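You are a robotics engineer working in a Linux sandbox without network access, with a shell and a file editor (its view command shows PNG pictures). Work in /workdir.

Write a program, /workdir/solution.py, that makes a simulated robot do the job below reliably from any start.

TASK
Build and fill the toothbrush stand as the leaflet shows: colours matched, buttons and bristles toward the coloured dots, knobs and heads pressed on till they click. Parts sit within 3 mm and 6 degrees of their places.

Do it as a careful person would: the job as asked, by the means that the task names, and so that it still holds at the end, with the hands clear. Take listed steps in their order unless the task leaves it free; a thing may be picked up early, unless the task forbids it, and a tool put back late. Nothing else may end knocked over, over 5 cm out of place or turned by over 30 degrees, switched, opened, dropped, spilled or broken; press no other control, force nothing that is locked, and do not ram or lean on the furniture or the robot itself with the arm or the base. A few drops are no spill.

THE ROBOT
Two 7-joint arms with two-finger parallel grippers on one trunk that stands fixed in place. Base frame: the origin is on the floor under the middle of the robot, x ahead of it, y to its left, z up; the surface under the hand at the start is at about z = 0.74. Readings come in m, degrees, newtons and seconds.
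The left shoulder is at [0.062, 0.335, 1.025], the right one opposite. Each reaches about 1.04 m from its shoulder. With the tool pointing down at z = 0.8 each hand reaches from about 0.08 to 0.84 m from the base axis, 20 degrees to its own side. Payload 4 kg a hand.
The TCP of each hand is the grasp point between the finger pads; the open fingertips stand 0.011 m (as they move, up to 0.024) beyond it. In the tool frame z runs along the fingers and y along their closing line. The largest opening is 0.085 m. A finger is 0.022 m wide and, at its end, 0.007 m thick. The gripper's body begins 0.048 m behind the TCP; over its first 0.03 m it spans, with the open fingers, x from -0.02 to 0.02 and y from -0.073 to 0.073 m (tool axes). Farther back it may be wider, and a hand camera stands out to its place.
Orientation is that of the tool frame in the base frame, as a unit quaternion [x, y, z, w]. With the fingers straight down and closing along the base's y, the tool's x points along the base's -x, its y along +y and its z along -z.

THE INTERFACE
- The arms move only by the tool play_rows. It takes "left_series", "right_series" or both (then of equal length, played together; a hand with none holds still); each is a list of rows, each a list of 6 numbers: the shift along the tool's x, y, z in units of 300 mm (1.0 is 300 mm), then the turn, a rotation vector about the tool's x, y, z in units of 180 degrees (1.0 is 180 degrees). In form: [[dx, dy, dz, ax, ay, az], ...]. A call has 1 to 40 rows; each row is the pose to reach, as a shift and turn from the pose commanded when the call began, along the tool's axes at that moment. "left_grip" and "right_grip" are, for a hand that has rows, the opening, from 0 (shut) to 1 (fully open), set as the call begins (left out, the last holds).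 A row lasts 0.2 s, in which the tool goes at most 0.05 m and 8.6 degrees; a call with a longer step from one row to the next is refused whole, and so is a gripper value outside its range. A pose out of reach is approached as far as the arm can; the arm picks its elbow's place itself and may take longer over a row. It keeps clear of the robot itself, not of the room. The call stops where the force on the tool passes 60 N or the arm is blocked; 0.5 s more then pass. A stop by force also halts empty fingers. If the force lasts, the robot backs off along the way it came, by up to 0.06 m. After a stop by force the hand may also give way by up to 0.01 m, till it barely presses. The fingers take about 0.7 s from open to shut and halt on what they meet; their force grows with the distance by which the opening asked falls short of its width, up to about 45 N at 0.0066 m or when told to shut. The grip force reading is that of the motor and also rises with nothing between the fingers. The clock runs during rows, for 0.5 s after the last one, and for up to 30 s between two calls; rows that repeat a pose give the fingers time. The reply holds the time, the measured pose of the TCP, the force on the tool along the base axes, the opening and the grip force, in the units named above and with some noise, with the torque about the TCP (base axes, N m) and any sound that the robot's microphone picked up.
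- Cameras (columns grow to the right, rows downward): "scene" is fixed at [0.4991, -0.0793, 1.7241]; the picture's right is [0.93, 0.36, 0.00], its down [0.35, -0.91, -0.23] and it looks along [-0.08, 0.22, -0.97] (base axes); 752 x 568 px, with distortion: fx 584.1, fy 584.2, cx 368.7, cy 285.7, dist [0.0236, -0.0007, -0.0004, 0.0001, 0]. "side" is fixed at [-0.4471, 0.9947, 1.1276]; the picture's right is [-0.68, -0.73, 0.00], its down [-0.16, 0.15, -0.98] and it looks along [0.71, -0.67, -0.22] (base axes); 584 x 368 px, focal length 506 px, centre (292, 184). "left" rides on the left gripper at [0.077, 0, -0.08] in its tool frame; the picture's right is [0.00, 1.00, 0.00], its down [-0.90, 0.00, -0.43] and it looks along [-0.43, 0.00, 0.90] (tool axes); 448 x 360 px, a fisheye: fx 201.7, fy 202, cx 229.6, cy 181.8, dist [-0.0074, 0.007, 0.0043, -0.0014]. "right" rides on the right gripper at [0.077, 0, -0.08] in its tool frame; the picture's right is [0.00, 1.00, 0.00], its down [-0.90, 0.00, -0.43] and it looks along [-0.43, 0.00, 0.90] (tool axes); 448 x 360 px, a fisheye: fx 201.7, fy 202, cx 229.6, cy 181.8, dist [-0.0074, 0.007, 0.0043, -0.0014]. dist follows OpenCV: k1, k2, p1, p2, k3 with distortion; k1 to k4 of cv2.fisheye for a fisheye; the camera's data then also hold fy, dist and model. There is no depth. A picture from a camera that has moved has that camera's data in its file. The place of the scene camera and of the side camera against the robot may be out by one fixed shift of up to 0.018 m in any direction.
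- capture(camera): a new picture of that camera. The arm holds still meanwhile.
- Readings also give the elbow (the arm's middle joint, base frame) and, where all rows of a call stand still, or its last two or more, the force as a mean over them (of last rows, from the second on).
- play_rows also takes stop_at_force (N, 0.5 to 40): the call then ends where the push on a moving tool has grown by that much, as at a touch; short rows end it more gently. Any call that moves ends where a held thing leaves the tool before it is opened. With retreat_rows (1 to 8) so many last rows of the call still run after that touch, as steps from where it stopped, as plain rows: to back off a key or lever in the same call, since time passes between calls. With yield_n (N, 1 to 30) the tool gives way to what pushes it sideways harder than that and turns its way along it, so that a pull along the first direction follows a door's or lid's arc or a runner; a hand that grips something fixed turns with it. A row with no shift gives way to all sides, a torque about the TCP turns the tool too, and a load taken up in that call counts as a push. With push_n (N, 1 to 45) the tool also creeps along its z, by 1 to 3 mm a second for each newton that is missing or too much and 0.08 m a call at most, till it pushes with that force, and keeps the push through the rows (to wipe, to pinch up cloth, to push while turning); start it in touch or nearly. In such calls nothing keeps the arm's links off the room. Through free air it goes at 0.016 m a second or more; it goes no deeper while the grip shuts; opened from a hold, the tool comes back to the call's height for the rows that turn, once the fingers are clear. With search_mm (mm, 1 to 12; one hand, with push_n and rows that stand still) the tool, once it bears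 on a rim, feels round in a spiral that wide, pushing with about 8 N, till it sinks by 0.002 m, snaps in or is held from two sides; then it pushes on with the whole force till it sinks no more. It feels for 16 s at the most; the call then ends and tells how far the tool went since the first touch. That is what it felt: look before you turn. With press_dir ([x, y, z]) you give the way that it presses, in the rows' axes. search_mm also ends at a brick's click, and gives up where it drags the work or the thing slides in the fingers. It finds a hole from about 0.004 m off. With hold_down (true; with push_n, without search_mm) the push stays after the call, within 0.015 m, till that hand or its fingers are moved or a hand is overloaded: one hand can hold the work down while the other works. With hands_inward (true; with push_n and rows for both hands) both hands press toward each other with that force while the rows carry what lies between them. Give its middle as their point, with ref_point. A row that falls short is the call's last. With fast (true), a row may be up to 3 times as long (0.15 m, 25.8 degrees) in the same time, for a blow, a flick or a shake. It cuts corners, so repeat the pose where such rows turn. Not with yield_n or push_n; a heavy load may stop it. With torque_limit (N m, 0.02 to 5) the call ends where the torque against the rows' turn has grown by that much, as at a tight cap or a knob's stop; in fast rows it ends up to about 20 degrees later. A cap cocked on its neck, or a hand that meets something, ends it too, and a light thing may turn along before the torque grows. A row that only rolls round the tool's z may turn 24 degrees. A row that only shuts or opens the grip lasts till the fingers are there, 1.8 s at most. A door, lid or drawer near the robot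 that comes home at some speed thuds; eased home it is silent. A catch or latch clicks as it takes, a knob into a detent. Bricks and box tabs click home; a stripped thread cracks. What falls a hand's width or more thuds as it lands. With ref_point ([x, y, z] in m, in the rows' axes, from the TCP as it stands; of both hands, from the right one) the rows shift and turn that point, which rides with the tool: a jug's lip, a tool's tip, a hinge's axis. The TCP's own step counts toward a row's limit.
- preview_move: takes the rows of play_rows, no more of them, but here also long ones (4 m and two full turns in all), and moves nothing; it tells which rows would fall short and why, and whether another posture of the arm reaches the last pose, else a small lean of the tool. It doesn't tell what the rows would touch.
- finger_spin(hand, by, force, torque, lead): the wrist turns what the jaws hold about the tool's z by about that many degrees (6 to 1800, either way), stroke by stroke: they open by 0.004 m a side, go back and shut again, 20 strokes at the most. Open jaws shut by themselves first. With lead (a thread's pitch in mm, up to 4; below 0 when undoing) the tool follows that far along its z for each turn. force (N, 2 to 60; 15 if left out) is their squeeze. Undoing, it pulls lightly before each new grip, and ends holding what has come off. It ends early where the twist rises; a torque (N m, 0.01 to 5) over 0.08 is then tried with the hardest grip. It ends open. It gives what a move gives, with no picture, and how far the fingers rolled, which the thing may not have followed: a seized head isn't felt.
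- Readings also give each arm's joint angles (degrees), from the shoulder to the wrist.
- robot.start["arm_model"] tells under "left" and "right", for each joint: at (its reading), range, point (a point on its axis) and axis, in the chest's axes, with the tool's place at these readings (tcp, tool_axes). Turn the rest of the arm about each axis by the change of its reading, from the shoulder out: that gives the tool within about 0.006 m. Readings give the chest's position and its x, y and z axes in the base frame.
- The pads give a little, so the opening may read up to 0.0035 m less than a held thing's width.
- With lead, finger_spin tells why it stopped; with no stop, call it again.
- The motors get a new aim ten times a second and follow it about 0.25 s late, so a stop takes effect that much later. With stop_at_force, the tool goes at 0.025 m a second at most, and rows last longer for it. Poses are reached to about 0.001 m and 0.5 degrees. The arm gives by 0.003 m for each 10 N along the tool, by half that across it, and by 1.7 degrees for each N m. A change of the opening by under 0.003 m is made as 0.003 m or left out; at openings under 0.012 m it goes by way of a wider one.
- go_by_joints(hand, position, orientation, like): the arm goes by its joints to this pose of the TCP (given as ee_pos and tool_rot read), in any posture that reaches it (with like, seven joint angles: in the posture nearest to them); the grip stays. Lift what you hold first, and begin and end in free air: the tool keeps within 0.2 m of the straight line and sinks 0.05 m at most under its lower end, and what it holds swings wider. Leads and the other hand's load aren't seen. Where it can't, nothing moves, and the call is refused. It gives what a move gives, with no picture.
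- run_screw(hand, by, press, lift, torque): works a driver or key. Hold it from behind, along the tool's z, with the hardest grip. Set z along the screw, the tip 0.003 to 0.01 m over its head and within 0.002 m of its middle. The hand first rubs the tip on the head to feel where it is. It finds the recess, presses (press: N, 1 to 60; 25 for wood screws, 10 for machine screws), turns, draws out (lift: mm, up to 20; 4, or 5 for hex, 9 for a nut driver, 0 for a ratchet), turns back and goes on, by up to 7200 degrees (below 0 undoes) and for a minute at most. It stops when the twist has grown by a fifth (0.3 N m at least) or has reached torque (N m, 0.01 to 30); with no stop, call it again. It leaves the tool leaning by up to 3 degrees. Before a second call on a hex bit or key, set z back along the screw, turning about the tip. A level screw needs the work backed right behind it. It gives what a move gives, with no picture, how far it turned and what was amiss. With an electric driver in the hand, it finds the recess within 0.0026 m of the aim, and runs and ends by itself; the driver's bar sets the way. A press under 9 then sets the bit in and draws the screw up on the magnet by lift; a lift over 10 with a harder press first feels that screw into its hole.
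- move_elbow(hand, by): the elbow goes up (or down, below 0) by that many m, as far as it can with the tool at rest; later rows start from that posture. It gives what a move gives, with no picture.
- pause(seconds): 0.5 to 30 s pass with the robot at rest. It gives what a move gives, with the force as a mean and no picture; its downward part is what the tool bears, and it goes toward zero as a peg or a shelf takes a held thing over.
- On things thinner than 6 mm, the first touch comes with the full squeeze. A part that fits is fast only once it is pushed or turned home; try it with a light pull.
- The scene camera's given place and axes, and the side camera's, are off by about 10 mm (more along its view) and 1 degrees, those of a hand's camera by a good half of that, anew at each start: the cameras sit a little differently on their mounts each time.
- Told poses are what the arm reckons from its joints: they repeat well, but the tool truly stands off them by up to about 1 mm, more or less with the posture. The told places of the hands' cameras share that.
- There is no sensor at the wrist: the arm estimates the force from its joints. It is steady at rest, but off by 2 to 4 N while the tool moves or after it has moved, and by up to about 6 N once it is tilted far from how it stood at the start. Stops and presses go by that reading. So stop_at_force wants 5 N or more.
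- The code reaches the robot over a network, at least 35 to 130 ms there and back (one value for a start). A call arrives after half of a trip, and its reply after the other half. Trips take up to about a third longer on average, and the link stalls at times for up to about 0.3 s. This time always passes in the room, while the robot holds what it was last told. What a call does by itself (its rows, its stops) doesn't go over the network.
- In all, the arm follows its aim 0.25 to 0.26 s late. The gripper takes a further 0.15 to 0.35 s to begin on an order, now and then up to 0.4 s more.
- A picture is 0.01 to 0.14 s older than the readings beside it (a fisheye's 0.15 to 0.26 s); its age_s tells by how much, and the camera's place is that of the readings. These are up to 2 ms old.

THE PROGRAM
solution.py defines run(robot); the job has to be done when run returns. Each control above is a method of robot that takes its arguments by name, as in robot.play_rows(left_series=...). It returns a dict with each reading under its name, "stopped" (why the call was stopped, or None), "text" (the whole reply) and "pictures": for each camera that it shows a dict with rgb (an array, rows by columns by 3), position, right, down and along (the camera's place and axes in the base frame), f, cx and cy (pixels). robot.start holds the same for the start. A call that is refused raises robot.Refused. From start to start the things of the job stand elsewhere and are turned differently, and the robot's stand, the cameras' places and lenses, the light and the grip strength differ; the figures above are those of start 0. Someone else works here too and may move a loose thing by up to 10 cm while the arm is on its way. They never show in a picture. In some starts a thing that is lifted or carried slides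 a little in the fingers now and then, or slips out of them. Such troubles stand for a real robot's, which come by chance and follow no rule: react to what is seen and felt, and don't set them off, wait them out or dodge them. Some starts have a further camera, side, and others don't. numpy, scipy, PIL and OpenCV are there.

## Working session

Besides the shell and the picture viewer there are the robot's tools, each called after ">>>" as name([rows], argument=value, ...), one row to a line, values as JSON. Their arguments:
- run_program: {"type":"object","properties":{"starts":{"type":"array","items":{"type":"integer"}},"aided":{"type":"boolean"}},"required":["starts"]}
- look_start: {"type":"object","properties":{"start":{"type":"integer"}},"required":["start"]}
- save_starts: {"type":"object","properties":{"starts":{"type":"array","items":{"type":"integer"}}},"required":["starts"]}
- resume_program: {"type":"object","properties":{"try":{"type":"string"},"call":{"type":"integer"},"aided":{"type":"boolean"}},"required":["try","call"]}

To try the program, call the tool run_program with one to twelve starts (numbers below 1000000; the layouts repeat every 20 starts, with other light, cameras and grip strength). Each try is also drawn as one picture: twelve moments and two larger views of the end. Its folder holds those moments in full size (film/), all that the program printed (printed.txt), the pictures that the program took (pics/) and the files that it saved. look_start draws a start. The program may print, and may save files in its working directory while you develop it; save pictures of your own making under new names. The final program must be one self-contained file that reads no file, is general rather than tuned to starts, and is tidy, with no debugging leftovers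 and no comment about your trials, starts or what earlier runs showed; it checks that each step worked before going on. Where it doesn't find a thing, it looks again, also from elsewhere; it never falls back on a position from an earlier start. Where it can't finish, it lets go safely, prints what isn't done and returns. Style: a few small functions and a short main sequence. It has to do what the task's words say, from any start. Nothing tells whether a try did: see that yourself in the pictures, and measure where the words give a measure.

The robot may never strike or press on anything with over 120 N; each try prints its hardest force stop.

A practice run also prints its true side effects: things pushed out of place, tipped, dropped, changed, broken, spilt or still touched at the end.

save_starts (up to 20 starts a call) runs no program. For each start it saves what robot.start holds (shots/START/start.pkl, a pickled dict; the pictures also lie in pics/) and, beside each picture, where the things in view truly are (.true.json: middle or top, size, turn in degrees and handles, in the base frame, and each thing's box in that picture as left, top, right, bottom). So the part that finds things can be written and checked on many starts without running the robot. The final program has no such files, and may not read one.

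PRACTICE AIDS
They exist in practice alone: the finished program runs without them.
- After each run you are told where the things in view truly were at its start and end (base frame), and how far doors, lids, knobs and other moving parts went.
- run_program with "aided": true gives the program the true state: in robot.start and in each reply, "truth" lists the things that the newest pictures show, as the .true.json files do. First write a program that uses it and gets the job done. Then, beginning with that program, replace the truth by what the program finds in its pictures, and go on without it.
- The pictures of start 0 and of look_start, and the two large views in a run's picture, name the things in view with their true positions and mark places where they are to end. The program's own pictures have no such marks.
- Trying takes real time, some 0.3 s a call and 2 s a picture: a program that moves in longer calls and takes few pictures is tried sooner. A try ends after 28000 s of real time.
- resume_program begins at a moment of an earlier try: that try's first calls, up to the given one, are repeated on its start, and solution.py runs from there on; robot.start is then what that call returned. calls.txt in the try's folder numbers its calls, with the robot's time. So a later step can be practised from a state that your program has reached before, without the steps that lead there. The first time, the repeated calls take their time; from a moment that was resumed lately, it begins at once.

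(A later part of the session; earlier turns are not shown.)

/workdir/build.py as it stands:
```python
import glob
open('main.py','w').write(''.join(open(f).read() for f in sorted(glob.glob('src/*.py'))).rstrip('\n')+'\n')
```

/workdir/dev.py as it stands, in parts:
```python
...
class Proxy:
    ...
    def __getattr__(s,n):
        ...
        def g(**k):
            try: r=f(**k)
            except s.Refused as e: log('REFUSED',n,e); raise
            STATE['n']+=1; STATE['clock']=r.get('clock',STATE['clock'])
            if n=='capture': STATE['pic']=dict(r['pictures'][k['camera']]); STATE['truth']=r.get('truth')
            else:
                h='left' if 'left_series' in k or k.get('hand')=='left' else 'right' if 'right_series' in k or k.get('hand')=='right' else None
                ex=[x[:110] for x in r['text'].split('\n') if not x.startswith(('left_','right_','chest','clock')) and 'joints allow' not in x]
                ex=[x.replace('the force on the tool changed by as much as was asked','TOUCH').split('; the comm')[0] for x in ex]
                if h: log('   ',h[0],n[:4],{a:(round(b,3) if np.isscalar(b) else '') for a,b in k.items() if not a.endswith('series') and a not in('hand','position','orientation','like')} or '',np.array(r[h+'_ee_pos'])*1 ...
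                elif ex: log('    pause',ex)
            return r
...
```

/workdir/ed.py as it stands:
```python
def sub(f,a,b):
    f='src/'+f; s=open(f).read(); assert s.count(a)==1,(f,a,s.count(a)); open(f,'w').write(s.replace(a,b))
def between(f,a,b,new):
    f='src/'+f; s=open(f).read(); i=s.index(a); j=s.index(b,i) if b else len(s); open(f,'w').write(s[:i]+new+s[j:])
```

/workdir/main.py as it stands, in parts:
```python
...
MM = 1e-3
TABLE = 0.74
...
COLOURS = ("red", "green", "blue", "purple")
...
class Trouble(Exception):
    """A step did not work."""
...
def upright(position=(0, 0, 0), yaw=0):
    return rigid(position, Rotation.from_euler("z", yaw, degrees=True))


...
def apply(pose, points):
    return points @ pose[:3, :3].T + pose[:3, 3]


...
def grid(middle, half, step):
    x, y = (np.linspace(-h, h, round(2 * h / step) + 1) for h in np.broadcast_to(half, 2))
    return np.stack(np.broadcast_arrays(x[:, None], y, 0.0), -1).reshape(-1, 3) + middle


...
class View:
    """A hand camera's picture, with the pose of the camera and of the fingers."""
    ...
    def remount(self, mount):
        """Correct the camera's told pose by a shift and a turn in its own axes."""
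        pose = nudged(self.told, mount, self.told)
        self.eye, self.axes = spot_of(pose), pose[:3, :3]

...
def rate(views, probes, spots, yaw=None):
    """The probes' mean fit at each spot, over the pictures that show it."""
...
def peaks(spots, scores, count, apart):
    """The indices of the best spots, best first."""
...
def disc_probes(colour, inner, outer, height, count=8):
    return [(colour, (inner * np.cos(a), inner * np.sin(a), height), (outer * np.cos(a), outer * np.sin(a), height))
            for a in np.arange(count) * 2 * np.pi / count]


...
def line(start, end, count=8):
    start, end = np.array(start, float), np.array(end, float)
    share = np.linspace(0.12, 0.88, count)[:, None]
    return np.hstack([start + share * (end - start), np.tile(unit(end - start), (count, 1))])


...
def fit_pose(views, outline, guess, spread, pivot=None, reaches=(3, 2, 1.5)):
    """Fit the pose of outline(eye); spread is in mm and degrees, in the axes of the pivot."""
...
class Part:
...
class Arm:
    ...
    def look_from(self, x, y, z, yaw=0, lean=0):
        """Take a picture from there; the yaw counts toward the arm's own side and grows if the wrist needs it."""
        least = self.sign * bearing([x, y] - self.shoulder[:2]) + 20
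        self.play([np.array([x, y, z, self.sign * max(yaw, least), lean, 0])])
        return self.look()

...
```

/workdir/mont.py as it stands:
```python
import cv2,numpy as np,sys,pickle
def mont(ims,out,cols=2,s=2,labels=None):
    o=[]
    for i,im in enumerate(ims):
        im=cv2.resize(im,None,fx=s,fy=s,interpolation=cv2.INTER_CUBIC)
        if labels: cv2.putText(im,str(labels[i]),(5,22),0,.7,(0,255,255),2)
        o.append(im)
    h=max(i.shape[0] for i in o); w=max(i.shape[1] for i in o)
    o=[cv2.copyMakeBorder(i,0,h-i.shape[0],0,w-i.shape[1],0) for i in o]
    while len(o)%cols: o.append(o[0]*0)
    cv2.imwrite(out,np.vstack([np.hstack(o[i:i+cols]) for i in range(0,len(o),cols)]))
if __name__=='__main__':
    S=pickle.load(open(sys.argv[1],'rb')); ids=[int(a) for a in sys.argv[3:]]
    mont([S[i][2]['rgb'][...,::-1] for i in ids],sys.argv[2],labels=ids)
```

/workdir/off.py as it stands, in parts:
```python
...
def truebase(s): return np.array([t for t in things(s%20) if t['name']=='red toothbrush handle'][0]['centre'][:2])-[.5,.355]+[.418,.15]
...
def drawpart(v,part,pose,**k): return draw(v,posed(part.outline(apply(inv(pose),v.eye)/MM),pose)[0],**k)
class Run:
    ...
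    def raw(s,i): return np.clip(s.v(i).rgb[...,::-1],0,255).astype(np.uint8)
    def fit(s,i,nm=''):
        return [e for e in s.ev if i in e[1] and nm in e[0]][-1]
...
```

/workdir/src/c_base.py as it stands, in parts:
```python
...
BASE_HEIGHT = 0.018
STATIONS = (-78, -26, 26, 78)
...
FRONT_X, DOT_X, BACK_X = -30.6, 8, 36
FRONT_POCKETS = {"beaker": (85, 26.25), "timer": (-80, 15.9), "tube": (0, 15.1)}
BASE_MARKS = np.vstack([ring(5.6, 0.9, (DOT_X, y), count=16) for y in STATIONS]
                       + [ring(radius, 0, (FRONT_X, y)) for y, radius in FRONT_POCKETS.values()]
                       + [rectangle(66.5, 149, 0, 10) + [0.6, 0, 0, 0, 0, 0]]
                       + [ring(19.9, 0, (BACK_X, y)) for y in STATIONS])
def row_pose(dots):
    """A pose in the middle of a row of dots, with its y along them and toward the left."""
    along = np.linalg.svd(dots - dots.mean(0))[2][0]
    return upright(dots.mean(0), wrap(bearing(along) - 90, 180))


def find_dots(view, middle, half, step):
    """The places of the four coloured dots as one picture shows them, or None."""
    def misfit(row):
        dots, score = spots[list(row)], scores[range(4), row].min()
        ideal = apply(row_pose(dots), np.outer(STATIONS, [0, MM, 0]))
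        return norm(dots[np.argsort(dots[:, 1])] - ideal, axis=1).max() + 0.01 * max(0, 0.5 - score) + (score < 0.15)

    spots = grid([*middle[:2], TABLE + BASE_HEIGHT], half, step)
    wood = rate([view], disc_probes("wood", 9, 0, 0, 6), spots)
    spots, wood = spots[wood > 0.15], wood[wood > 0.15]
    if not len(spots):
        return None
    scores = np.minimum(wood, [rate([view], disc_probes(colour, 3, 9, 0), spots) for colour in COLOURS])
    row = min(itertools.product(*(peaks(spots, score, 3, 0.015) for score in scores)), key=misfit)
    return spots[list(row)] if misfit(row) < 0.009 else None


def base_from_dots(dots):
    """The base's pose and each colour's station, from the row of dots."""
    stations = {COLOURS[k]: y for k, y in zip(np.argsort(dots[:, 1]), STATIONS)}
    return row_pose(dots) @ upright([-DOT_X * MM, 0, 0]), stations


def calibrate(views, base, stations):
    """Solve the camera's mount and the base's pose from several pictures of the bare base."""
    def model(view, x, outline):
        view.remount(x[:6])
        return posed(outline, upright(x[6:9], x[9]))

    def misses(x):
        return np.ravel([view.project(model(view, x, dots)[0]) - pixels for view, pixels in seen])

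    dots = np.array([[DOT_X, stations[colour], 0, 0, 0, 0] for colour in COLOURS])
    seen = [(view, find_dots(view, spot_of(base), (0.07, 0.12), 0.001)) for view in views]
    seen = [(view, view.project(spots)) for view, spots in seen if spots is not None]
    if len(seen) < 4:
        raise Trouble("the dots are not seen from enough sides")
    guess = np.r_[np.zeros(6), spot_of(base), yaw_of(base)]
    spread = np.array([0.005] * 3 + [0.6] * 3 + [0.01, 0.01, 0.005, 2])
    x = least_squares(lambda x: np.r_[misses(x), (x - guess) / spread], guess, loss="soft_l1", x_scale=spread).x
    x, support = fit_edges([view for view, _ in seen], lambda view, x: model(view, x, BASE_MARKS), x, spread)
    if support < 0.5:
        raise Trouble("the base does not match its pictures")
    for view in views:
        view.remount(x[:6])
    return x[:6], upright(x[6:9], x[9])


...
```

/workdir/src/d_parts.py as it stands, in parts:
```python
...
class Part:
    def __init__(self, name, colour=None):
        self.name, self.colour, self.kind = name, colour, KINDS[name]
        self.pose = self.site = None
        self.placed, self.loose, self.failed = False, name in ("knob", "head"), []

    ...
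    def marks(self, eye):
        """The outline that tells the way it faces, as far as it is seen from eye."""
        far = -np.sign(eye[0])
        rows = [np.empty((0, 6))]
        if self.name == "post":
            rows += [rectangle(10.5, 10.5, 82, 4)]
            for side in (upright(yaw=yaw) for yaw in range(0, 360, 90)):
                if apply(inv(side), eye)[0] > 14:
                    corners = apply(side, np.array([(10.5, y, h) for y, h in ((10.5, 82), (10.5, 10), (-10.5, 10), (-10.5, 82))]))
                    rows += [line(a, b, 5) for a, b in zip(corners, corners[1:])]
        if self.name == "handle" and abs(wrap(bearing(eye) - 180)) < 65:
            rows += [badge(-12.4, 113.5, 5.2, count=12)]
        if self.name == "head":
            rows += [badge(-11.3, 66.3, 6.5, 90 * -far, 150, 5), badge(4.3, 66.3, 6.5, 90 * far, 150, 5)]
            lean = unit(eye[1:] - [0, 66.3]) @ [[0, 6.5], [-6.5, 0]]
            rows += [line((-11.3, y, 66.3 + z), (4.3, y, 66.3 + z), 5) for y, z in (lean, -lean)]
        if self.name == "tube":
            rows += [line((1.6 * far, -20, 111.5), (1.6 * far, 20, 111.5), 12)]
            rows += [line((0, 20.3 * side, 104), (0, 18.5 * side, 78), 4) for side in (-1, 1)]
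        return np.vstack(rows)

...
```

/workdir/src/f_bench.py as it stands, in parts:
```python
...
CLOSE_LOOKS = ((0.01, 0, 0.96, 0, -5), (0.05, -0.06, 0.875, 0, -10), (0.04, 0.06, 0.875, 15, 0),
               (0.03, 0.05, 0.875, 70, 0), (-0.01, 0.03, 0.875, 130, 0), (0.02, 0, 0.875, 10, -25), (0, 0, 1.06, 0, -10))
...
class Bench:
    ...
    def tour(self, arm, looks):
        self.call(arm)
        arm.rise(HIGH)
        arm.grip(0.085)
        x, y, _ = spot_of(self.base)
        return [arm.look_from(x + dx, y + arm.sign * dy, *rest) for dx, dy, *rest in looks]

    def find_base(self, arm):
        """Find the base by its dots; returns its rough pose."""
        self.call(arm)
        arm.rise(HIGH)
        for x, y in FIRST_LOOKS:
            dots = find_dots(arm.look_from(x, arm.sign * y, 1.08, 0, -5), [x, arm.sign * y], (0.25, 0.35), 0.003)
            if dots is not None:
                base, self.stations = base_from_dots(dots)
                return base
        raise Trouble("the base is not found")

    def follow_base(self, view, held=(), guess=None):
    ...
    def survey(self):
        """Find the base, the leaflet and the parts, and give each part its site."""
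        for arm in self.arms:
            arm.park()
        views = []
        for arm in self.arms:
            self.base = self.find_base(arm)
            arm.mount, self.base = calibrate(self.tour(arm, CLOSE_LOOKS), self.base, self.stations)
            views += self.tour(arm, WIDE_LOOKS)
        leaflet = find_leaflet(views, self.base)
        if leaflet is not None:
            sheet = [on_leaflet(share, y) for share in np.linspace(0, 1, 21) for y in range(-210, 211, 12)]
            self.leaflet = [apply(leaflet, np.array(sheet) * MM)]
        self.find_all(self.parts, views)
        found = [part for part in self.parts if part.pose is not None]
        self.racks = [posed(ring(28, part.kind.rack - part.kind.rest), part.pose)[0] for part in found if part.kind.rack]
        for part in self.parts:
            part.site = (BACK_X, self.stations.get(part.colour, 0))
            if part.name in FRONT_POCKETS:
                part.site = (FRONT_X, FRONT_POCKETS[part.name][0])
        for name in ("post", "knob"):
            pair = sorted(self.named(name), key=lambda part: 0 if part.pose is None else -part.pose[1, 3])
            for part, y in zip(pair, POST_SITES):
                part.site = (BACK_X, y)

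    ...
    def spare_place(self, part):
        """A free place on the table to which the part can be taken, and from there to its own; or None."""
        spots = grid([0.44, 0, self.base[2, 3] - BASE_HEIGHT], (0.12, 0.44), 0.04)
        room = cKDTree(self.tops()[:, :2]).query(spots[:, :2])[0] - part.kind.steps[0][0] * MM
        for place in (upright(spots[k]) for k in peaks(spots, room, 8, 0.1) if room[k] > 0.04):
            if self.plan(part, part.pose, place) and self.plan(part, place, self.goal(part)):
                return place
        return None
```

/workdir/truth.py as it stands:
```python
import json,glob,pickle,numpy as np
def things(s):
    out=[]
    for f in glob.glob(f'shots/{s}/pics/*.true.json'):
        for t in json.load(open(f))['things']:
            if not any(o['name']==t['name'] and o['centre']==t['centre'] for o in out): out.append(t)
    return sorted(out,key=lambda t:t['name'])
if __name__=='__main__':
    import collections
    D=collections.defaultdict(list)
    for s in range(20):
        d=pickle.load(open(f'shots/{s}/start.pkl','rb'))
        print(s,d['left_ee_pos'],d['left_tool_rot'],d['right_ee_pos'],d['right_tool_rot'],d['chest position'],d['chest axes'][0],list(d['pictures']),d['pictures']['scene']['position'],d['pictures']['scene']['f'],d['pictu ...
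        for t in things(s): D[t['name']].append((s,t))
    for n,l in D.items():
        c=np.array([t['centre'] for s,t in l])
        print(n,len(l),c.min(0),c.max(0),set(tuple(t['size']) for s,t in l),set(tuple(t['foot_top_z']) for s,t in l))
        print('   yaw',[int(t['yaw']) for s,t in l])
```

View /workdir/v/a.png

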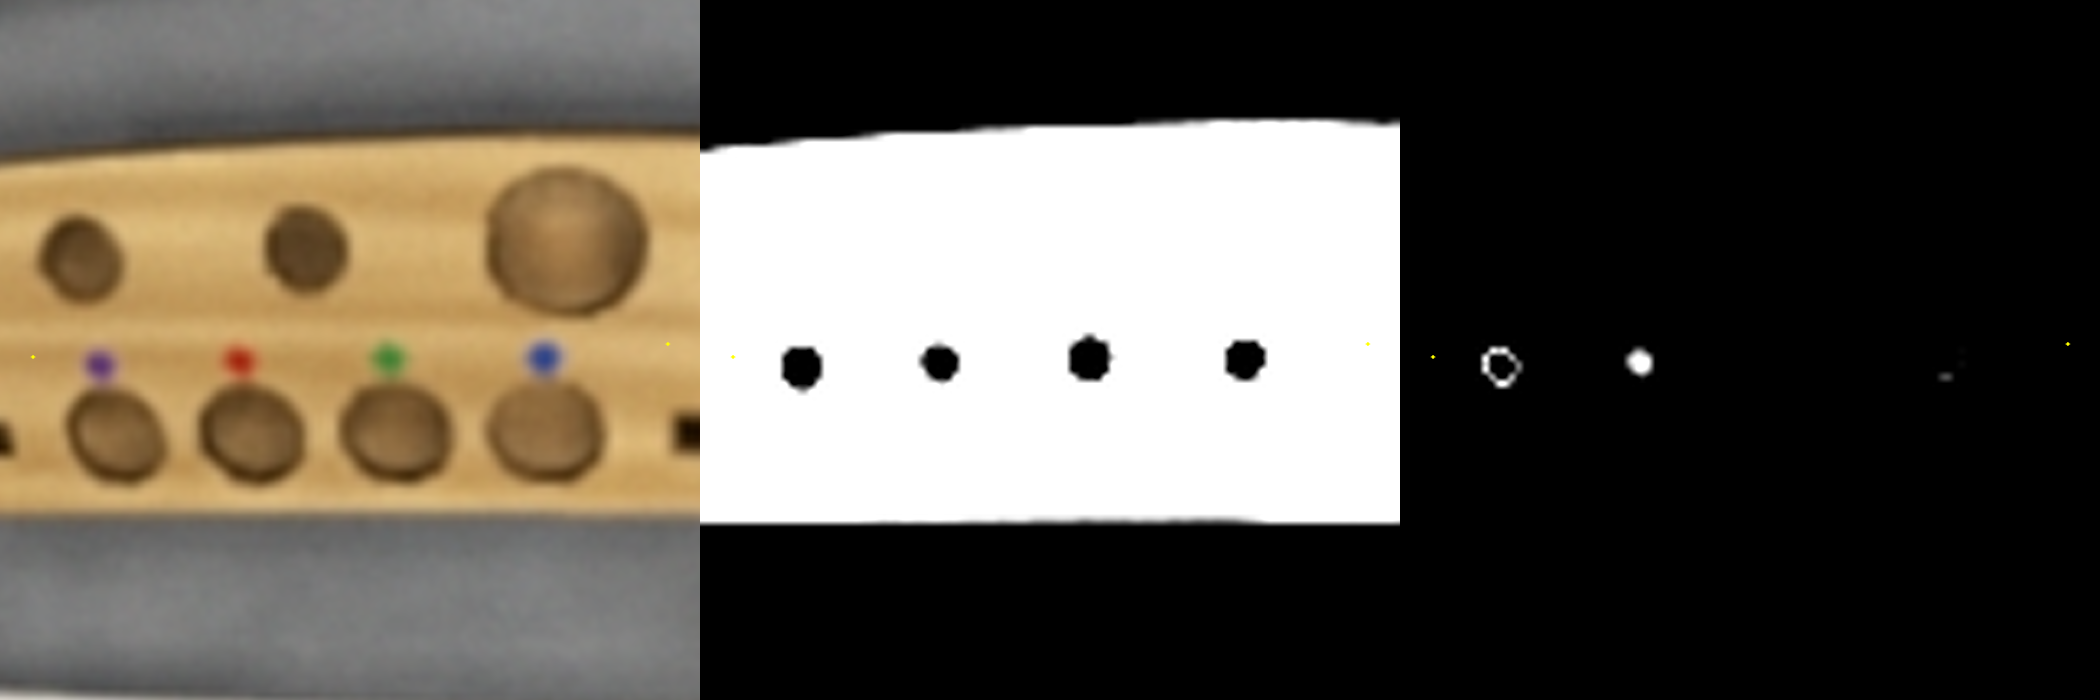

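```bash
cd /workdir && python - <<'E'
from ed import *
between('c_base.py','def find_dots(','def calibrate(','''def find_dots(view, middle, half, step):
    """The places of the row of four dots in the wood as one picture shows them, or None."""
    def misfit(row):
        dots = spots[list(row)]
        ideal = apply(row_pose(dots), np.outer(STATIONS, [0, MM, 0]))
        return norm(dots - ideal, axis=1).max() + 0.015 * (1 - scores[list(row)].min())

    spots = grid([*middle[:2], TABLE + BASE_HEIGHT], half, step)
    scores = rate([view], disc_probes("wood", 9, 0, 0, 6) + disc_probes("wood", 9, 2.5, 0, 6), spots)
    row = min(itertools.combinations(sorted(peaks(spots, scores, 10, 0.02), key=lambda k: spots[k, 1]), 4), key=misfit)
    return spots[list(row)] if misfit(row) < 0.012 else None


def base_in(view, middle):
    """The base's rough pose, where a picture shows its dots and its edges round that spot; else None."""
    dots = find_dots(view, middle, (0.25, 0.35), 0.003)
    if dots is None:
        return None
    base = row_pose(dots) @ upright([-DOT_X * MM, 0, 0])
    return base if fit_pose([view], lambda eye: BASE_MARKS, base, (3, 3, 4, 0.5, 0.5, 2))[1] > 0.35 else None


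def read_stations(views, base):
    """Each colour's place along the base."""
    dots = apply(base, DOTS[:, :3] * MM)
    scores = {colour: rate(views, disc_probes(colour, 2, 9, 0), dots) for colour in COLOURS}
    order = max(itertools.permutations(COLOURS), key=lambda order: sum(scores[c][k] for k, c in enumerate(order)))
    return dict(zip(order, STATIONS))


''')
sub('c_base.py','def calibrate(views, base, stations):','def calibrate(views, base):')
sub('c_base.py','''    dots = np.array([[DOT_X, stations[colour], 0, 0, 0, 0] for colour in COLOURS])
''','')
sub('c_base.py','model(view, x, dots)','model(view, x, DOTS)')
sub('c_base.py','BASE_MARKS = np','DOTS = np.array([[DOT_X, y, 0, 0, 0, 0] for y in STATIONS])\nBASE_MARKS = np')
sub('f_bench.py','''            dots = find_dots(arm.look_from(x, arm.sign * y, 1.08, 0, -5), [x, arm.sign * y], (0.25, 0.35), 0.003)
            if dots is not None:
                base, self.stations = base_from_dots(dots)
                return base
        raise Trouble("the base is not found")
''','''            base = base_in(arm.look_from(x, arm.sign * y, 1.08, 0, -5), [x, arm.sign * y])
            if base is not None:
                return base
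        raise Trouble("the base is not found")

    def measure_base(self, arm):
        """Measure the base from close by, and with it this arm's camera."""
        for _ in range(3):
            self.base = self.find_base(arm)
            views = self.tour(arm, CLOSE_LOOKS)
            measured = calibrate(views, self.base)
            if measured is not None:
                arm.mount, self.base = measured
                self.stations = read_stations(views, self.base)
                return
        raise Trouble("the base does not match its pictures")
''')
sub('f_bench.py','''            self.base = self.find_base(arm)
            arm.mount, self.base = calibrate(self.tour(arm, CLOSE_LOOKS), self.base, self.stations)
''','''            self.measure_base(arm)
''')
sub('c_base.py','''        raise Trouble("the dots are not seen from enough sides")''','''        return None''')
sub('c_base.py','''    if support < 0.5:
        raise Trouble("the base does not match its pictures")
    for view in views:
        view.remount(x[:6])
    return x[:6], upright(x[6:9], x[9])''','''    for view in views:
        view.remount(x[:6])
    return (x[:6], upright(x[6:9], x[9])) if support > 0.5 else None''')
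sub('c_base.py','''pictures of the bare base."""''','''pictures of the bare base; None if they disagree."""''')
# post model
sub('d_parts.py','''                    corners = apply(side, np.array([(10.5, y, h) for y, h in ((10.5, 82), (10.5, 10), (-10.5, 10), (-10.5, 82))]))
                    rows += [line(a, b, 5) for a, b in zip(corners, corners[1:])]
''','''                    edges = [line((10.5, y, 12), (10.5, y, 82), 5) for y in (-10.5, 10.5)]
                    edges += [line((10.5, y - 1, 12), (10.5, y + 1, 12), 2) for y in (-8.7, 8.7)]
                    edges += [line((7, -6, 0), (7, 6, 0), 6)] * self.held
                    rows += [np.vstack(edges) @ np.kron(np.eye(2), side[:3, :3].T)]
''')
sub('d_parts.py','''self.placed, self.loose, self.failed = False, name in ("knob", "head"), []''','''self.held, self.placed, self.loose, self.failed = False, False, name in ("knob", "head"), []''')
E
cat > t32.py <<'E'
from off import *
import glob,os
for d in sorted(glob.glob('runs/02*')):
    name=os.path.basename(d); r=Run(name); s=int(name.split('start')[1]); out=[]; V=r.d['views']
    for i in [0,1,12][:2 if s==15 else 3]:
        v=View(V[i][1],np.zeros(6),V[i][2],V[i][3],V[i][4]); m=v.hand[:2,3]
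        if v.hand[2,3]<1.07: continue
        dots=find_dots(v,m,(.25,.35),.003); b=base_in(v,m)
        out.append('%d %s'%(i,None if dots is None else '%.2f %s'%(fit_pose([v],lambda e:BASE_MARKS,row_pose(dots)@upright([-.008,0,0]),(3,3,4,.5,.5,2))[1],b is not None and ((b[:2,3]-truebase(s%20))*1e3).round())))
    if s!=15:
      for side,ids in (('left',range(1,8)),('right',range(13,20))):
        W=[View(V[i][1],np.zeros(6),V[i][2],V[i][3],V[i][4]) for i in ids]; n=sum(find_dots(w,b[:3,3],(.07,.12),.001) is not None for w in W); m,B=calibrate(W,b)
        out.append('%d %.2f %s'%(n,norm(B[:3,3]-r.d['bases'][side][:3,3])*1e3,''.join(c[0] for c in read_stations(W,B))))
    print(name,' | '.join(out))
E
python t32.py; ./lg 021_start13 460 503 | cut -c1-170 | grep -v "plan tube"
```

```text
020_start1 0 0.99 [-2. -3.] | 12 0.99 [-3.  1.] | 7 0.00 prgb | 7 0.01 prgb
 460 675 view 87 right
 460 675 fit follow_base marks.<lambda> [87] sup 0.88 d [ 0. 0.1 -0. ] [-0. -0. -0.1] -> [415.4 50.2 757.1] -0.6
 460 675 fit inspect blue head.outline [87] sup 0.89 d [-0.1 0.8 -0. ] [-0.2 0.2 3.3] -> [453.2 128.8 891.6] 2.6
 460 675 ===== purple head [ 504.9 -295.9 749.1][-31.8 0. -0. ]
 460 675 plan purple head None
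 460 675 TROUBLE in approach no hand can take it to its place
 461 677 r play {'right_grip': 0.682} [ 451.3 127.5 1011.3] F [ 0.4 0.2 -0.9] w58.1 g0 q347 [-36. 50. 117.] ['head pan, tilt: [4.6, 61.0]']
 465 688 pause ['head pan, tilt: [4.6, 61.0]']
 466 688 view 88 right
 468 693 r play {'stop_at_force': 7} [ 462.8 -342.7 837.1] F [3. 0.8 0.6] w58.1 g0 q347 [ 24. 112. -72.] ['head pan, tilt: [4.6, 61.0]']
 468 693 gap 0.0
 469 694 pause ['head pan, tilt: [4.6, 61.0]']
 470 694 view 89 right
 470 694 fit take tube.outline [89] sup 0.69 d [1.8 0.5 0.1] [-0. 0. -0.2] -> [ 462.9 -340.9 739.2] 87.9
 471 696 r play {'right_grip': 0.394} [ 462.8 -342.6 837.4] F [3. 0.9 0.7] w35.7 g9 q347 [ 24. 112. -72.] ['head pan, tilt: [4.6, 61.0]']
 474 704 r play {'stop_at_force': 7} [ 318.1 -439.7 837.1] F [ 0.6 -0.1 -0.4] w35.7 g8 q347 [ 41. 135. -126.] ['head pan, tilt: [4.6, 61.0]', 'stopped in row 9 (right han
 474 704 gap 3.8
 475 705 r play {'right_grip': 0.682} [ 318.1 -439.7 837.1] F [ 0.5 -0.3 -0.7] w58.1 g0 q347 [ 41. 135. -126.] ['head pan, tilt: [4.6, 61.0]']
 475 705 plan purple head 3.7 right grip [-32. 0.] turn 0
 476 707 r play {'right_grip': 0.294} [ 318.1 -439.8 837.7] F [ 0.4 -0.2 -0.6] w32.5 g36 q347 [ 41. 135. -127.] ['head pan, tilt: [4.6, 61.0]']
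 480 719 pause ['head pan, tilt: [4.6, 61.0]']
 481 719 view 90 right
 481 719 plan purple head 3.7 right grip [-314. 0.] turn 0
 482 720 r play {'right_grip': 0.294} [ 501.6 -301.8 899.8] F [-7.2 -8.8 -0.1] w31.8 g33 q347 [-32. 98. 125.] ['head pan, tilt: [4.6, 61.0]']
 485 731 pause ['head pan, tilt: [4.6, 61.0]']
 486 731 view 91 right
 486 731 plan purple head 3.7 right grip [-234. -0.] turn 0
 487 732 r play {'right_grip': 0.294} [ 506.9 -296.1 901.3] F [ 4.1 -0.6 1.2] w32.5 g34 q347 [ 41. 101. -115.] ['head pan, tilt: [4.6, 61.0]']
 489 736 pause ['head pan, tilt: [4.6, 61.0]']
 490 736 view 92 right
 490 736 plan purple head 3.7 right grip [-179. -0.] turn 0
 491 737 r play {'right_grip': 0.294} [ 507.3 -294.7 900. ] F [ 0.2 1.2 -2. ] w32.5 g34 q347 [ 20. 99. -48.] ['head pan, tilt: [4.6, 61.0]']
 493 741 pause ['head pan, tilt: [4.6, 61.0]']
 494 741 view 93 right
 494 741 plan purple head 3.7 right grip [-90. 0.] turn 0
 495 742 r play {'right_grip': 0.294} [ 504. -295.2 900. ] F [ 1.5 1.2 -2.3] w32.5 g35 q347 [ 6. 100. 0.] ['head pan, tilt: [4.6, 61.0]']
 497 746 pause ['head pan, tilt: [4.6, 61.0]']
 498 746 view 94 right
 498 746 plan purple head 3.7 right grip [-80. 0.] turn 0
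 500 750 r play {'stop_at_force': 7} [ 506.5 -298.9 862.2] F [2. 1. 1.1] w32.5 g34 q347 [-19. 101. 84.] ['head pan, tilt: [4.6, 61.0]', 'stopped in row 10 (right hand): T
 500 750 gap 42.1
 501 751 r play {'stop_at_force': 7} [ 506.7 -298.9 862.2] F [1.9 0.9 1. ] w32.5 g34 q347 [-19. 101. 84.] ['head pan, tilt: [4.6, 61.0]', 'stopped in row 2 (right hand): 
 501 751 gap 42.1
 501 751 TROUBLE in take something is in the fingers' way
 502 752 r play {'stop_at_force': 7} [ 506.8 -298.8 862.2] F [1.9 1.2 2.2] w32.5 g34 q347 [-19. 101. 84.] ['head pan, tilt: [4.6, 61.0]', 'stopped in row 2 (right hand): 
 502 752 gap 60.2
 503 754 r play {'right_grip': 0.524} [ 506.8 -298.8 862.2] F [2. 1.1 1.8] w45.1 g0 q347 [-19. 101. 84.] ['head pan, tilt: [4.6, 61.0]', 'heard: thud']
 503 754 plan purple head 3.7 right grip [-80. 0.] turn 0Traceback (most recent call last):
  File "/workdir/t32.py", line 12, in <module>
    W=[View(V[i][1],np.zeros(6),V[i][2],V[i][3],V[i][4]) for i in ids]; n=sum(find_dots(w,b[:3,3],(.07,.12),.001) is not None for w in W); m,B=calibrate(W,b)
                                                                          ~~~^^^^^^^^^^^^^^^^^^^^^^^^^^^^^^^^^^^^^^^^^^^^^^^^^^^^^^^^^^^^
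  File "/workdir/t32.py", line 12, in <genexpr>
    W=[View(V[i][1],np.zeros(6),V[i][2],V[i][3],V[i][4]) for i in ids]; n=sum(find_dots(w,b[:3,3],(.07,.12),.001) is not None for w in W); m,B=calibrate(W,b)
                                                                                          ~^^^^^^
TypeError: 'NoneType' object is not subscriptable
```

```bash
cd /workdir && sed -i "s/('left_','right_','chest','clock')/('left_','right_','chest','clock','head pan')/" dev.py && cat > t32.py <<'E'
from off import *
import glob,os
for d in sorted(glob.glob('runs/02*')):
    name=os.path.basename(d); r=Run(name); s=int(name.split('start')[1]); out=[]; V=r.d['views']
    for i in [0,1,12][:2 if s==15 else 3]:
        v=View(V[i][1],np.zeros(6),V[i][2],V[i][3],V[i][4]); m=v.hand[:2,3]
        if v.hand[2,3]<1.07: continue
        dots=find_dots(v,m,(.25,.35),.003); b=base_in(v,m)
        out.append('%d %s'%(i,None if dots is None else '%.2f %s'%(fit_pose([v],lambda e:BASE_MARKS,row_pose(dots)@upright([-.008,0,0]),(3,3,4,.5,.5,2))[1],b is not None and ((b[:2,3]-truebase(s%20))*1e3).round())))
    if s!=15:
      b=upright([*truebase(s%20)+.003,.758])
      for side,ids in (('left',range(1,8)),('right',range(13,20))):
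        W=[View(V[i][1],np.zeros(6),V[i][2],V[i][3],V[i][4]) for i in ids]; n=sum(find_dots(w,b[:3,3],(.07,.12),.001) is not None for w in W); m,B=calibrate(W,b)
        out.append('%d %.2f %s'%(n,norm(B[:3,3]-r.d['bases'][side][:3,3])*1e3,''.join(c[0] for c in read_stations(W,B))))
    print(name,' | '.join(out))
E
python t32.py; ./lg 021_start11 462 500 | cut -c1-170 | grep -v "plan beaker"
```

```text
020_start1 0 0.99 [-2. -3.] | 12 0.99 [-3.  1.] | 7 0.00 prgb | 7 0.04 prgb
020_start4 0 1.00 [-6.  0.] | 12 None | 7 0.02 prgb | 7 0.04 prgb
020_start5 0 1.00 [ -6. -13.] | 12 0.98 [ 3. -6.] | 7 0.02 prgb | 7 0.00 prgb
020_start6 0 1.00 [ 1. -6.] | 12 0.99 [-1. -4.] | 7 0.00 prgb | 7 0.01 prgb
020_start7 0 1.00 [-2.  0.] | 12 None | 7 0.04 prgb | 7 0.01 prgb
020_start8 0 1.00 [2. 2.] | 12 0.99 [ 2. -0.] | 7 0.01 prgb | 7 0.03 prgb
021_start10 0 1.00 [  1. -11.] | 12 0.99 [ 0. -2.] | 7 0.01 prgb | 7 0.00 prgb
021_start11 0 1.00 [-12.   2.] | 12 1.00 [1. 2.] | 7 0.02 prgb | 7 0.05 prgb
021_start12 0 1.00 [-0.  0.] | 12 0.99 [ -0. -12.] | 7 0.01 prgb | 7 0.02 prgb
021_start13 0 1.00 [-7. -1.] | 12 0.99 [-10.   0.] | 7 0.02 prgb | 7 0.02 prgb
021_start14 0 1.00 [ 0. -2.] | 12 1.00 [-3. -5.] | 7 0.00 prgb | 7 0.01 prgb
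021_start15 0 0.97 [ 6. -7.] | 1 0.99 [ 3. -5.]
 463 725 r play {'stop_at_force': 7} [ 554.1 -252. 821.2] F [ 0.7 0.2 -2.2] w25.0 g0 q347 [-31. 92. 132.] 
 463 725 gap -0.4
 465 726 view 85 right
 465 726 fit take blue head.outline [85] sup 0.77 d [-0.3 -0.1 0. ] [ 0. 0. -0.] -> [ 554.7 -252. 749.6] -15.8
 466 727 r play {'right_grip': 0.0} [ 554.3 -252. 821.7] F [ 0.6 0.4 -2.2] w12.9 g38 q347 [-31. 92. 132.] 
 469 733 view 86 right
 469 733 fit seen_in_hand blue head.outline [86] sup 0.33 d [-0.8 -0.1 -0.1] [ 0. -0.1 0. ] -> [505.6 77.4 938.3] -0.6
 469 733 fit seen_in_hand blue head.outline [86] sup 0.39 d [-1.6 -0.4 0.7] [ 0.1 -0.3 -0. ] -> [506.7 76.9 937.6] -0.6
 469 733 inhand [-6.6 0.2 5.2] [ -0.1 -13.7 -0. ]
 469 733 fit follow_base marks.<lambda> [86] sup 0.87 d [-1.2 -0.6 -0.1] [ 0. -0. 0.] -> [466.9 -0.8 758.2] -0.4
 469 733 fit seen_goal blue handle.body [86] sup 0.88 d [0. 0.1 0. ] [ 0.1 -0.2 -0. ] -> [503.2 77.2 752.7] 0.2
 471 738 r play {'stop_at_force': 7} [500.4 78. 966.9] F [ 1.3 1. -1.5] w12.5 g37 q347 [-38. 35. 128.] 
 471 738 gap -0.3
 472 738 r play {'stop_at_force': 40} [499.3 77.2 959.1] F [ 0.4 0.3 -1.5] w12.5 g37 q347 [-38. 36. 128.] 
 473 739 r play {'stop_at_force': 40} [498.9 76.8 947.1] F [-0.6 -0.2 -1.4] w12.5 g38 q347 [-38. 37. 128.] 
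 474 741 r play {'stop_at_force': 40} [498.9 75.7 930.8] F [ 2.4 0.4 -2.6] w12.5 g38 q347 [-38. 40. 128.] 
 475 741 r play {'stop_at_force': 40} [500.2 77.8 930.8] F [ 2.2 0.7 -1.7] w12.5 g37 q347 [-38. 40. 128.] 
 476 743 r play {'right_grip': 0.294} [500.3 77.7 930.8] F [ 2.2 0.6 -1.6] w25.4 g0 q347 [-38. 40. 128.] 
 478 745 r play {'right_grip': 0.0} [500.2 78.1 972. ] F [ 1.5 0.9 -1.9] w0.0 g29 q347 [-38. 34. 128.] 
 479 749 r play {'stop_at_force': 7} [500.8 78.7 936.6] F [ 0.8 1.5 -1.2] w0.0 g30 q347 [-38. 40. 128.] ['stopped in row 17 (right hand): TOUCH']
 479 749 gap 5.8
 480 750 r play {'stop_at_force': 40} [499.8 78.1 936. ] F [1.1 0.6 8.8] w0.0 g28 q347 [-38. 40. 128.] 
 481 751 r play {'stop_at_force': 40} [499.5 77.5 935.8] F [ 1.3 0.9 14.4] w0.0 g27 q347 [-38. 41. 128.] 
 482 752 r play {'stop_at_force': 40} [499.9 77.6 935.8] F [ 0.7 0.8 20. ] w0.0 g28 q347 [-38. 40. 128.] 
 483 753 r play {'stop_at_force': 40} [498.9 77.9 935.5] F [ 1.5 0.5 26.3] w0.0 g28 q347 [-38. 40. 128.] 
 484 754 r play {'stop_at_force': 40} [498.8 77.4 935.4] F [ 1.3 -0.1 31.8] w0.0 g29 q347 [-38. 41. 128.] 
 485 754 r play {'stop_at_force': 40} [498.7 77.9 935.3] F [ 1.3 -0.7 37.6] w0.0 g28 q347 [-38. 40. 128.] 
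 486 755 r play {'stop_at_force': 40} [499.3 77.6 935.2] F [ 0.9 0. 43.3] w0.0 g28 q347 [-38. 40. 128.] 
 487 756 r play {'stop_at_force': 40} [498.8 77. 935.1] F [ 1.3 -0.5 48.5] w0.0 g28 q347 [-38. 41. 128.] 
 488 757 r play {'stop_at_force': 40} [498. 77.2 935.2] F [ 1.6 -0.2 54.5] w0.0 g28 q347 [-38. 41. 128.] 
 489 757 r play {'stop_at_force': 40} [498.8 77. 934.9] F [ 1.4 -0.6 58.7] w0.0 g29 q347 [-38. 40. 128.] 
 490 760 r play {'stop_at_force': 40} [500.9 78.1 936.5] F [1.3 0.2 3. ] w0.0 g28 q347 [-38. 40. 128.] 
 491 761 r play {'right_grip': 0.294} [500.8 78.1 936.5] F [ 1.3 -0.8 -0.4] w25.0 g0 q347 [-38. 39. 128.] 
 494 764 view 87 right
 494 764 fit follow_base marks.<lambda> [87] sup 0.87 d [-0.3 -0.2 -0. ] [-0. -0. 0.] -> [466.6 -1. 758.2] -0.3
 494 764 fit inspect blue head.outline [87] sup 0.19 d [-0. 0.1 0. ] [-0.4 -0.1 0. ] -> [504.2 79. 892.6] -0.3
 494 764 TROUBLE in inspect it is not seen in its place
 495 765 r play {'right_grip': 0.435} [ 500.4 77.9 1011.7] F [ 1.9 -0.2 -1.3] w36.7 g0 q347 [-37. 25. 130.] 
 495 765 plan blue head 5.1 left grip [-0. 0.] turn 0
 497 771 r go_b [ 380. -400.1 1099.7] F [ 1.6 0.5 -2. ] w36.7 g0 q347 [ 3. 95. 123.] 
 498 772 l play {'left_grip': 0.294} [ 380.1 400.1 1100. ] F [-0.2 0. -0.3] w25.0 g0 q347 [ 2. 94. 123.] 
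```

```bash
cd /workdir && cat > t33.py <<'E'
from off import *
r=Run('021_start11'); p=Part('head','blue'); ims=[]
e=[e for e in r.ev if e[1]==[86] and e[5]=='inhand'][0]
ims=[drawpart(r.v(85),p,r.fit(85)[3],n=400),drawpart(r.v(86),p,e[2],n=400),drawpart(r.v(86),p,e[3],n=400),r.raw(87)]
for s in (4,7):
    r=Run('020_start%d'%s); V=r.d['views']; v=View(V[12][1],np.zeros(6),V[12][2],V[12][3],V[12][4]); ims.append(r.raw(12))
    spots=grid([*v.hand[:2,3],.758],(.25,.35),.003); sc=rate([v],disc_probes("wood",9,0,0,6)+disc_probes("wood",9,2.5,0,6),spots)
    print(truebase(s),[((spots[k,:2]*1e3).round().tolist(),round(float(sc[k]),2)) for k in peaks(spots,sc,10,.02)])
r=Run('021_start11'); ims+=[r.raw(86),drawpart(r.v(83),Part('head','green'),r.fit(83)[3],n=400)]
mont(ims,'v/a.png',cols=4,s=1)
E
python t33.py
```

```text
[0.42 0.  ] [([428.0, -23.0], 0.98), ([428.0, 83.0], 0.92), ([428.0, -71.0], 0.86), ([691.0, -188.0], 0.83), ([266.0, -299.0], 0.81), ([694.0, -158.0], 0.78), ([700.0, -98.0], 0.74), ([688.0, -218.0], 0.7), ([679.0, 35.0], 0.69), ([502.0, -236.0], 0.67)]
[0.52 0.1 ] [([520.0, 84.0], 0.95), ([523.0, 189.0], 0.94), ([520.0, 30.0], 0.93), ([341.0, 168.0], 0.74), ([239.0, -57.0], 0.67), ([589.0, -96.0], 0.67), ([589.0, -144.0], 0.66), ([589.0, -186.0], 0.65), ([347.0, 15.0], 0.65), ([350.0, 72.0], 0.64)]
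```

View /workdir/v/a.png

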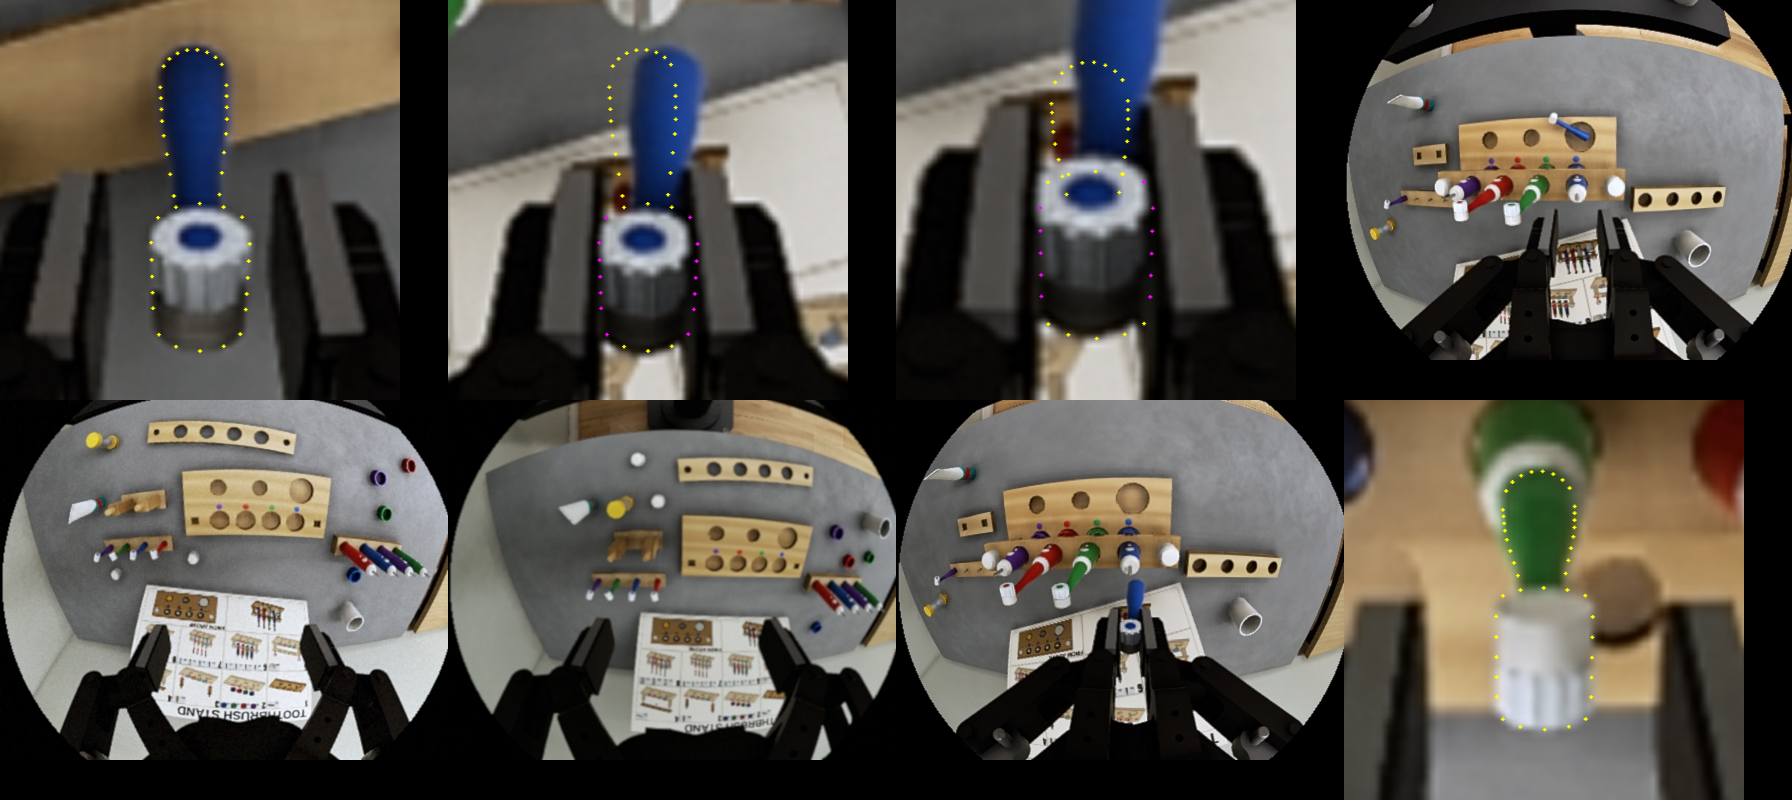

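```bash
cd /workdir && grep " inhand\|=====" runs/021_start11/log.txt | sed 's/  */ /g' | cut -c1-70 | paste - - | head -18; ./lg 021_start11 466 468 all | cut -c1-150;  ./lg 021_start11 183 200 | cut -c1-170 | grep -v plan; python off.py 021_start11 41 42 46 42r
```

```text
 88 95 ===== red cup [467.9 368.2 740.7][ 0. 0. -0.]	 106 153 inhand [-0.3 0.2 0.2] [ 0. 0.1 -0. ]
 112 161 ===== green cup [460.4 221.2 740.7][-0. -0. -0.]	 125 184 inhand [ 0.2 -0.2 -0.1] [-0. 0. -0.]
 131 192 ===== blue cup [325.4 227.7 740.7][ 0. -0. -0.]	 145 216 inhand [ 0.5 0.5 -0.2] [-0. 0.2 -0. ]
 151 224 ===== purple cup [363. 373. 740.7][ 0. -0. -0.]	 164 246 inhand [ 0.6 0.4 -0.7] [ 0. 0.5 -0. ]
 170 253 ===== post [ 455.6 -209.2 744.6][ 1.9 -0. 0. ]	 187 298 inhand [0.8 0.2 3.1] [-0.1 0.5 0. ]
 193 306 ===== post [ 454.6 -270.6 744.6][ 0. -0. -0.]	 205 323 inhand [0.2 0.3 0.2] [ 0.3 0.8 -0. ]
 233 356 ===== rail [344.5 -28.2 740.5][-3.5 0. 0. ]	 247 382 inhand [ 0.1 -0.3 -0.1] [-0. 0.2 0. ]
 253 391 ===== knob [ 329.1 -347.5 740.7][ 0. 0. -0.]	 266 412 inhand [0.1 0.1 0.1] [-0. -0. 0.]
 287 435 ===== knob [ 620.3 -273.7 740.7][ 0. -0. -0.]	 300 455 inhand [-0.1 -0. 0.1] [ 0. -0. -0.]
 320 479 ===== red handle [550.1 205.1 744.7][31.6 0. 0. ]	 334 507 inhand [-0.4 -0. -0.1] [-0. 0.3 0.5]
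 341 522 ===== green handle [550.1 378.8 744.7][-20.9 0. -0. ]	 357 557 inhand [-0.2 0.3 -0.2] [0. 0.1 0.1]
 364 572 ===== blue handle [549.8 262.9 744.7][11.8 0. -0. ]	 376 590 inhand [0.4 0.2 0. ] [-0.2 1.2 0.5]
 383 604 ===== purple handle [549.7 320.7 744.7][-8.7 0. 0. ]	 395 622 inhand [ 0.3 -0.2 -0. ] [-0. 0.2 0.5]
 402 637 ===== red head [ 555.4 -204.4 749.6][ 2.5 0. -0. ]	 416 660 inhand [-0.5 -0.1 -0.6] [ 0.2 1.1 -0. ]
 434 681 ===== green head [ 554.5 -299.9 749.5][21.2 0. -0. ]	 446 699 inhand [-2. 0.5 0.6] [-0.1 1.9 -0. ]
 456 711 ===== blue head [ 555. -251.8 749.5][-12. 0. -0.]	 469 733 inhand [-6.6 0.2 5.2] [ -0.1 -13.7 -0. ]
 466 727 r play {'right_grip': 0.0} [ 554.3 -252. 821.7] F [ 0.6 0.4 -2.2] w12.9 g38 q347 [-31. 92. 132.] 
 467 732 r play [ 504.3 78.4 1010.9] F [ 0.1 -0.9 -0.7] w12.5 g38 q347 [-37. 47. 124.] 
 183 290 r play {'right_grip': 0.0} [ 456.2 -210. 821. ] F [ 0.8 0.7 -0.7] w21.8 g38 q347 [-26. 110. 52.] 
 187 298 view 42 right
 187 298 fit seen_in_hand post.outline [42] sup 0.45 d [ 0.2 0. -0.1] [ 0. 0.3 -0. ] -> [505.7 127.6 787.1] 0.1
 187 298 fit seen_in_hand post.outline [42] sup 0.55 d [ 1.1 0.1 -0.9] [ 0. 1.9 -0. ] -> [508.5 127.6 788. ] 0.1
 187 298 inhand [0.8 0.2 3.1] [-0.1 0.5 0. ]
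 187 298 fit follow_base marks.<lambda> [42] sup 0.95 d [-1. -1.1 0.1] [-0. 0. -0.1] -> [466.8 -0.8 758.8] -0.2
 189 302 r play {'stop_at_force': 7} [502.9 127.6 828.2] F [1.1 0.6 3.9] w21.8 g38 q347 [ -8. 58. -50.] 
 189 302 gap 3.9
 190 303 r play {'right_grip': 0.4} [502.7 127.6 828.1] F [ 0.7 0.4 -0.7] w33.5 g0 q347 [ -8. 58. -50.] 
 193 306 view 43 right
 193 306 fit follow_base marks.<lambda> [43] sup 1.00 d [0.4 0.1 0. ] [-0. -0. 0.] -> [467.3 -0.7 758.8] -0.2
 193 306 fit inspect post.outline [43] sup 0.87 d [1. 0.7 0. ] [-0. -0. 0.] -> [504.4 127.7 748.8] -0.2
 193 306 ===== post [ 454.6 -270.6 744.6][ 0. -0. -0.]
 194 306 r play {'right_grip': 0.4} [502.8 127.4 948. ] F [ 1.1 0.2 -0.8] w33.5 g0 q347 [ -8. 46. -49.] 
 197 311 view 44 right
 199 316 r play {'stop_at_force': 7} [ 456.3 -271.6 821. ] F [ 0.9 0.4 -0.3] w33.5 g0 q347 [ -6. 113. -13.] 
 199 316 gap 0.2
```

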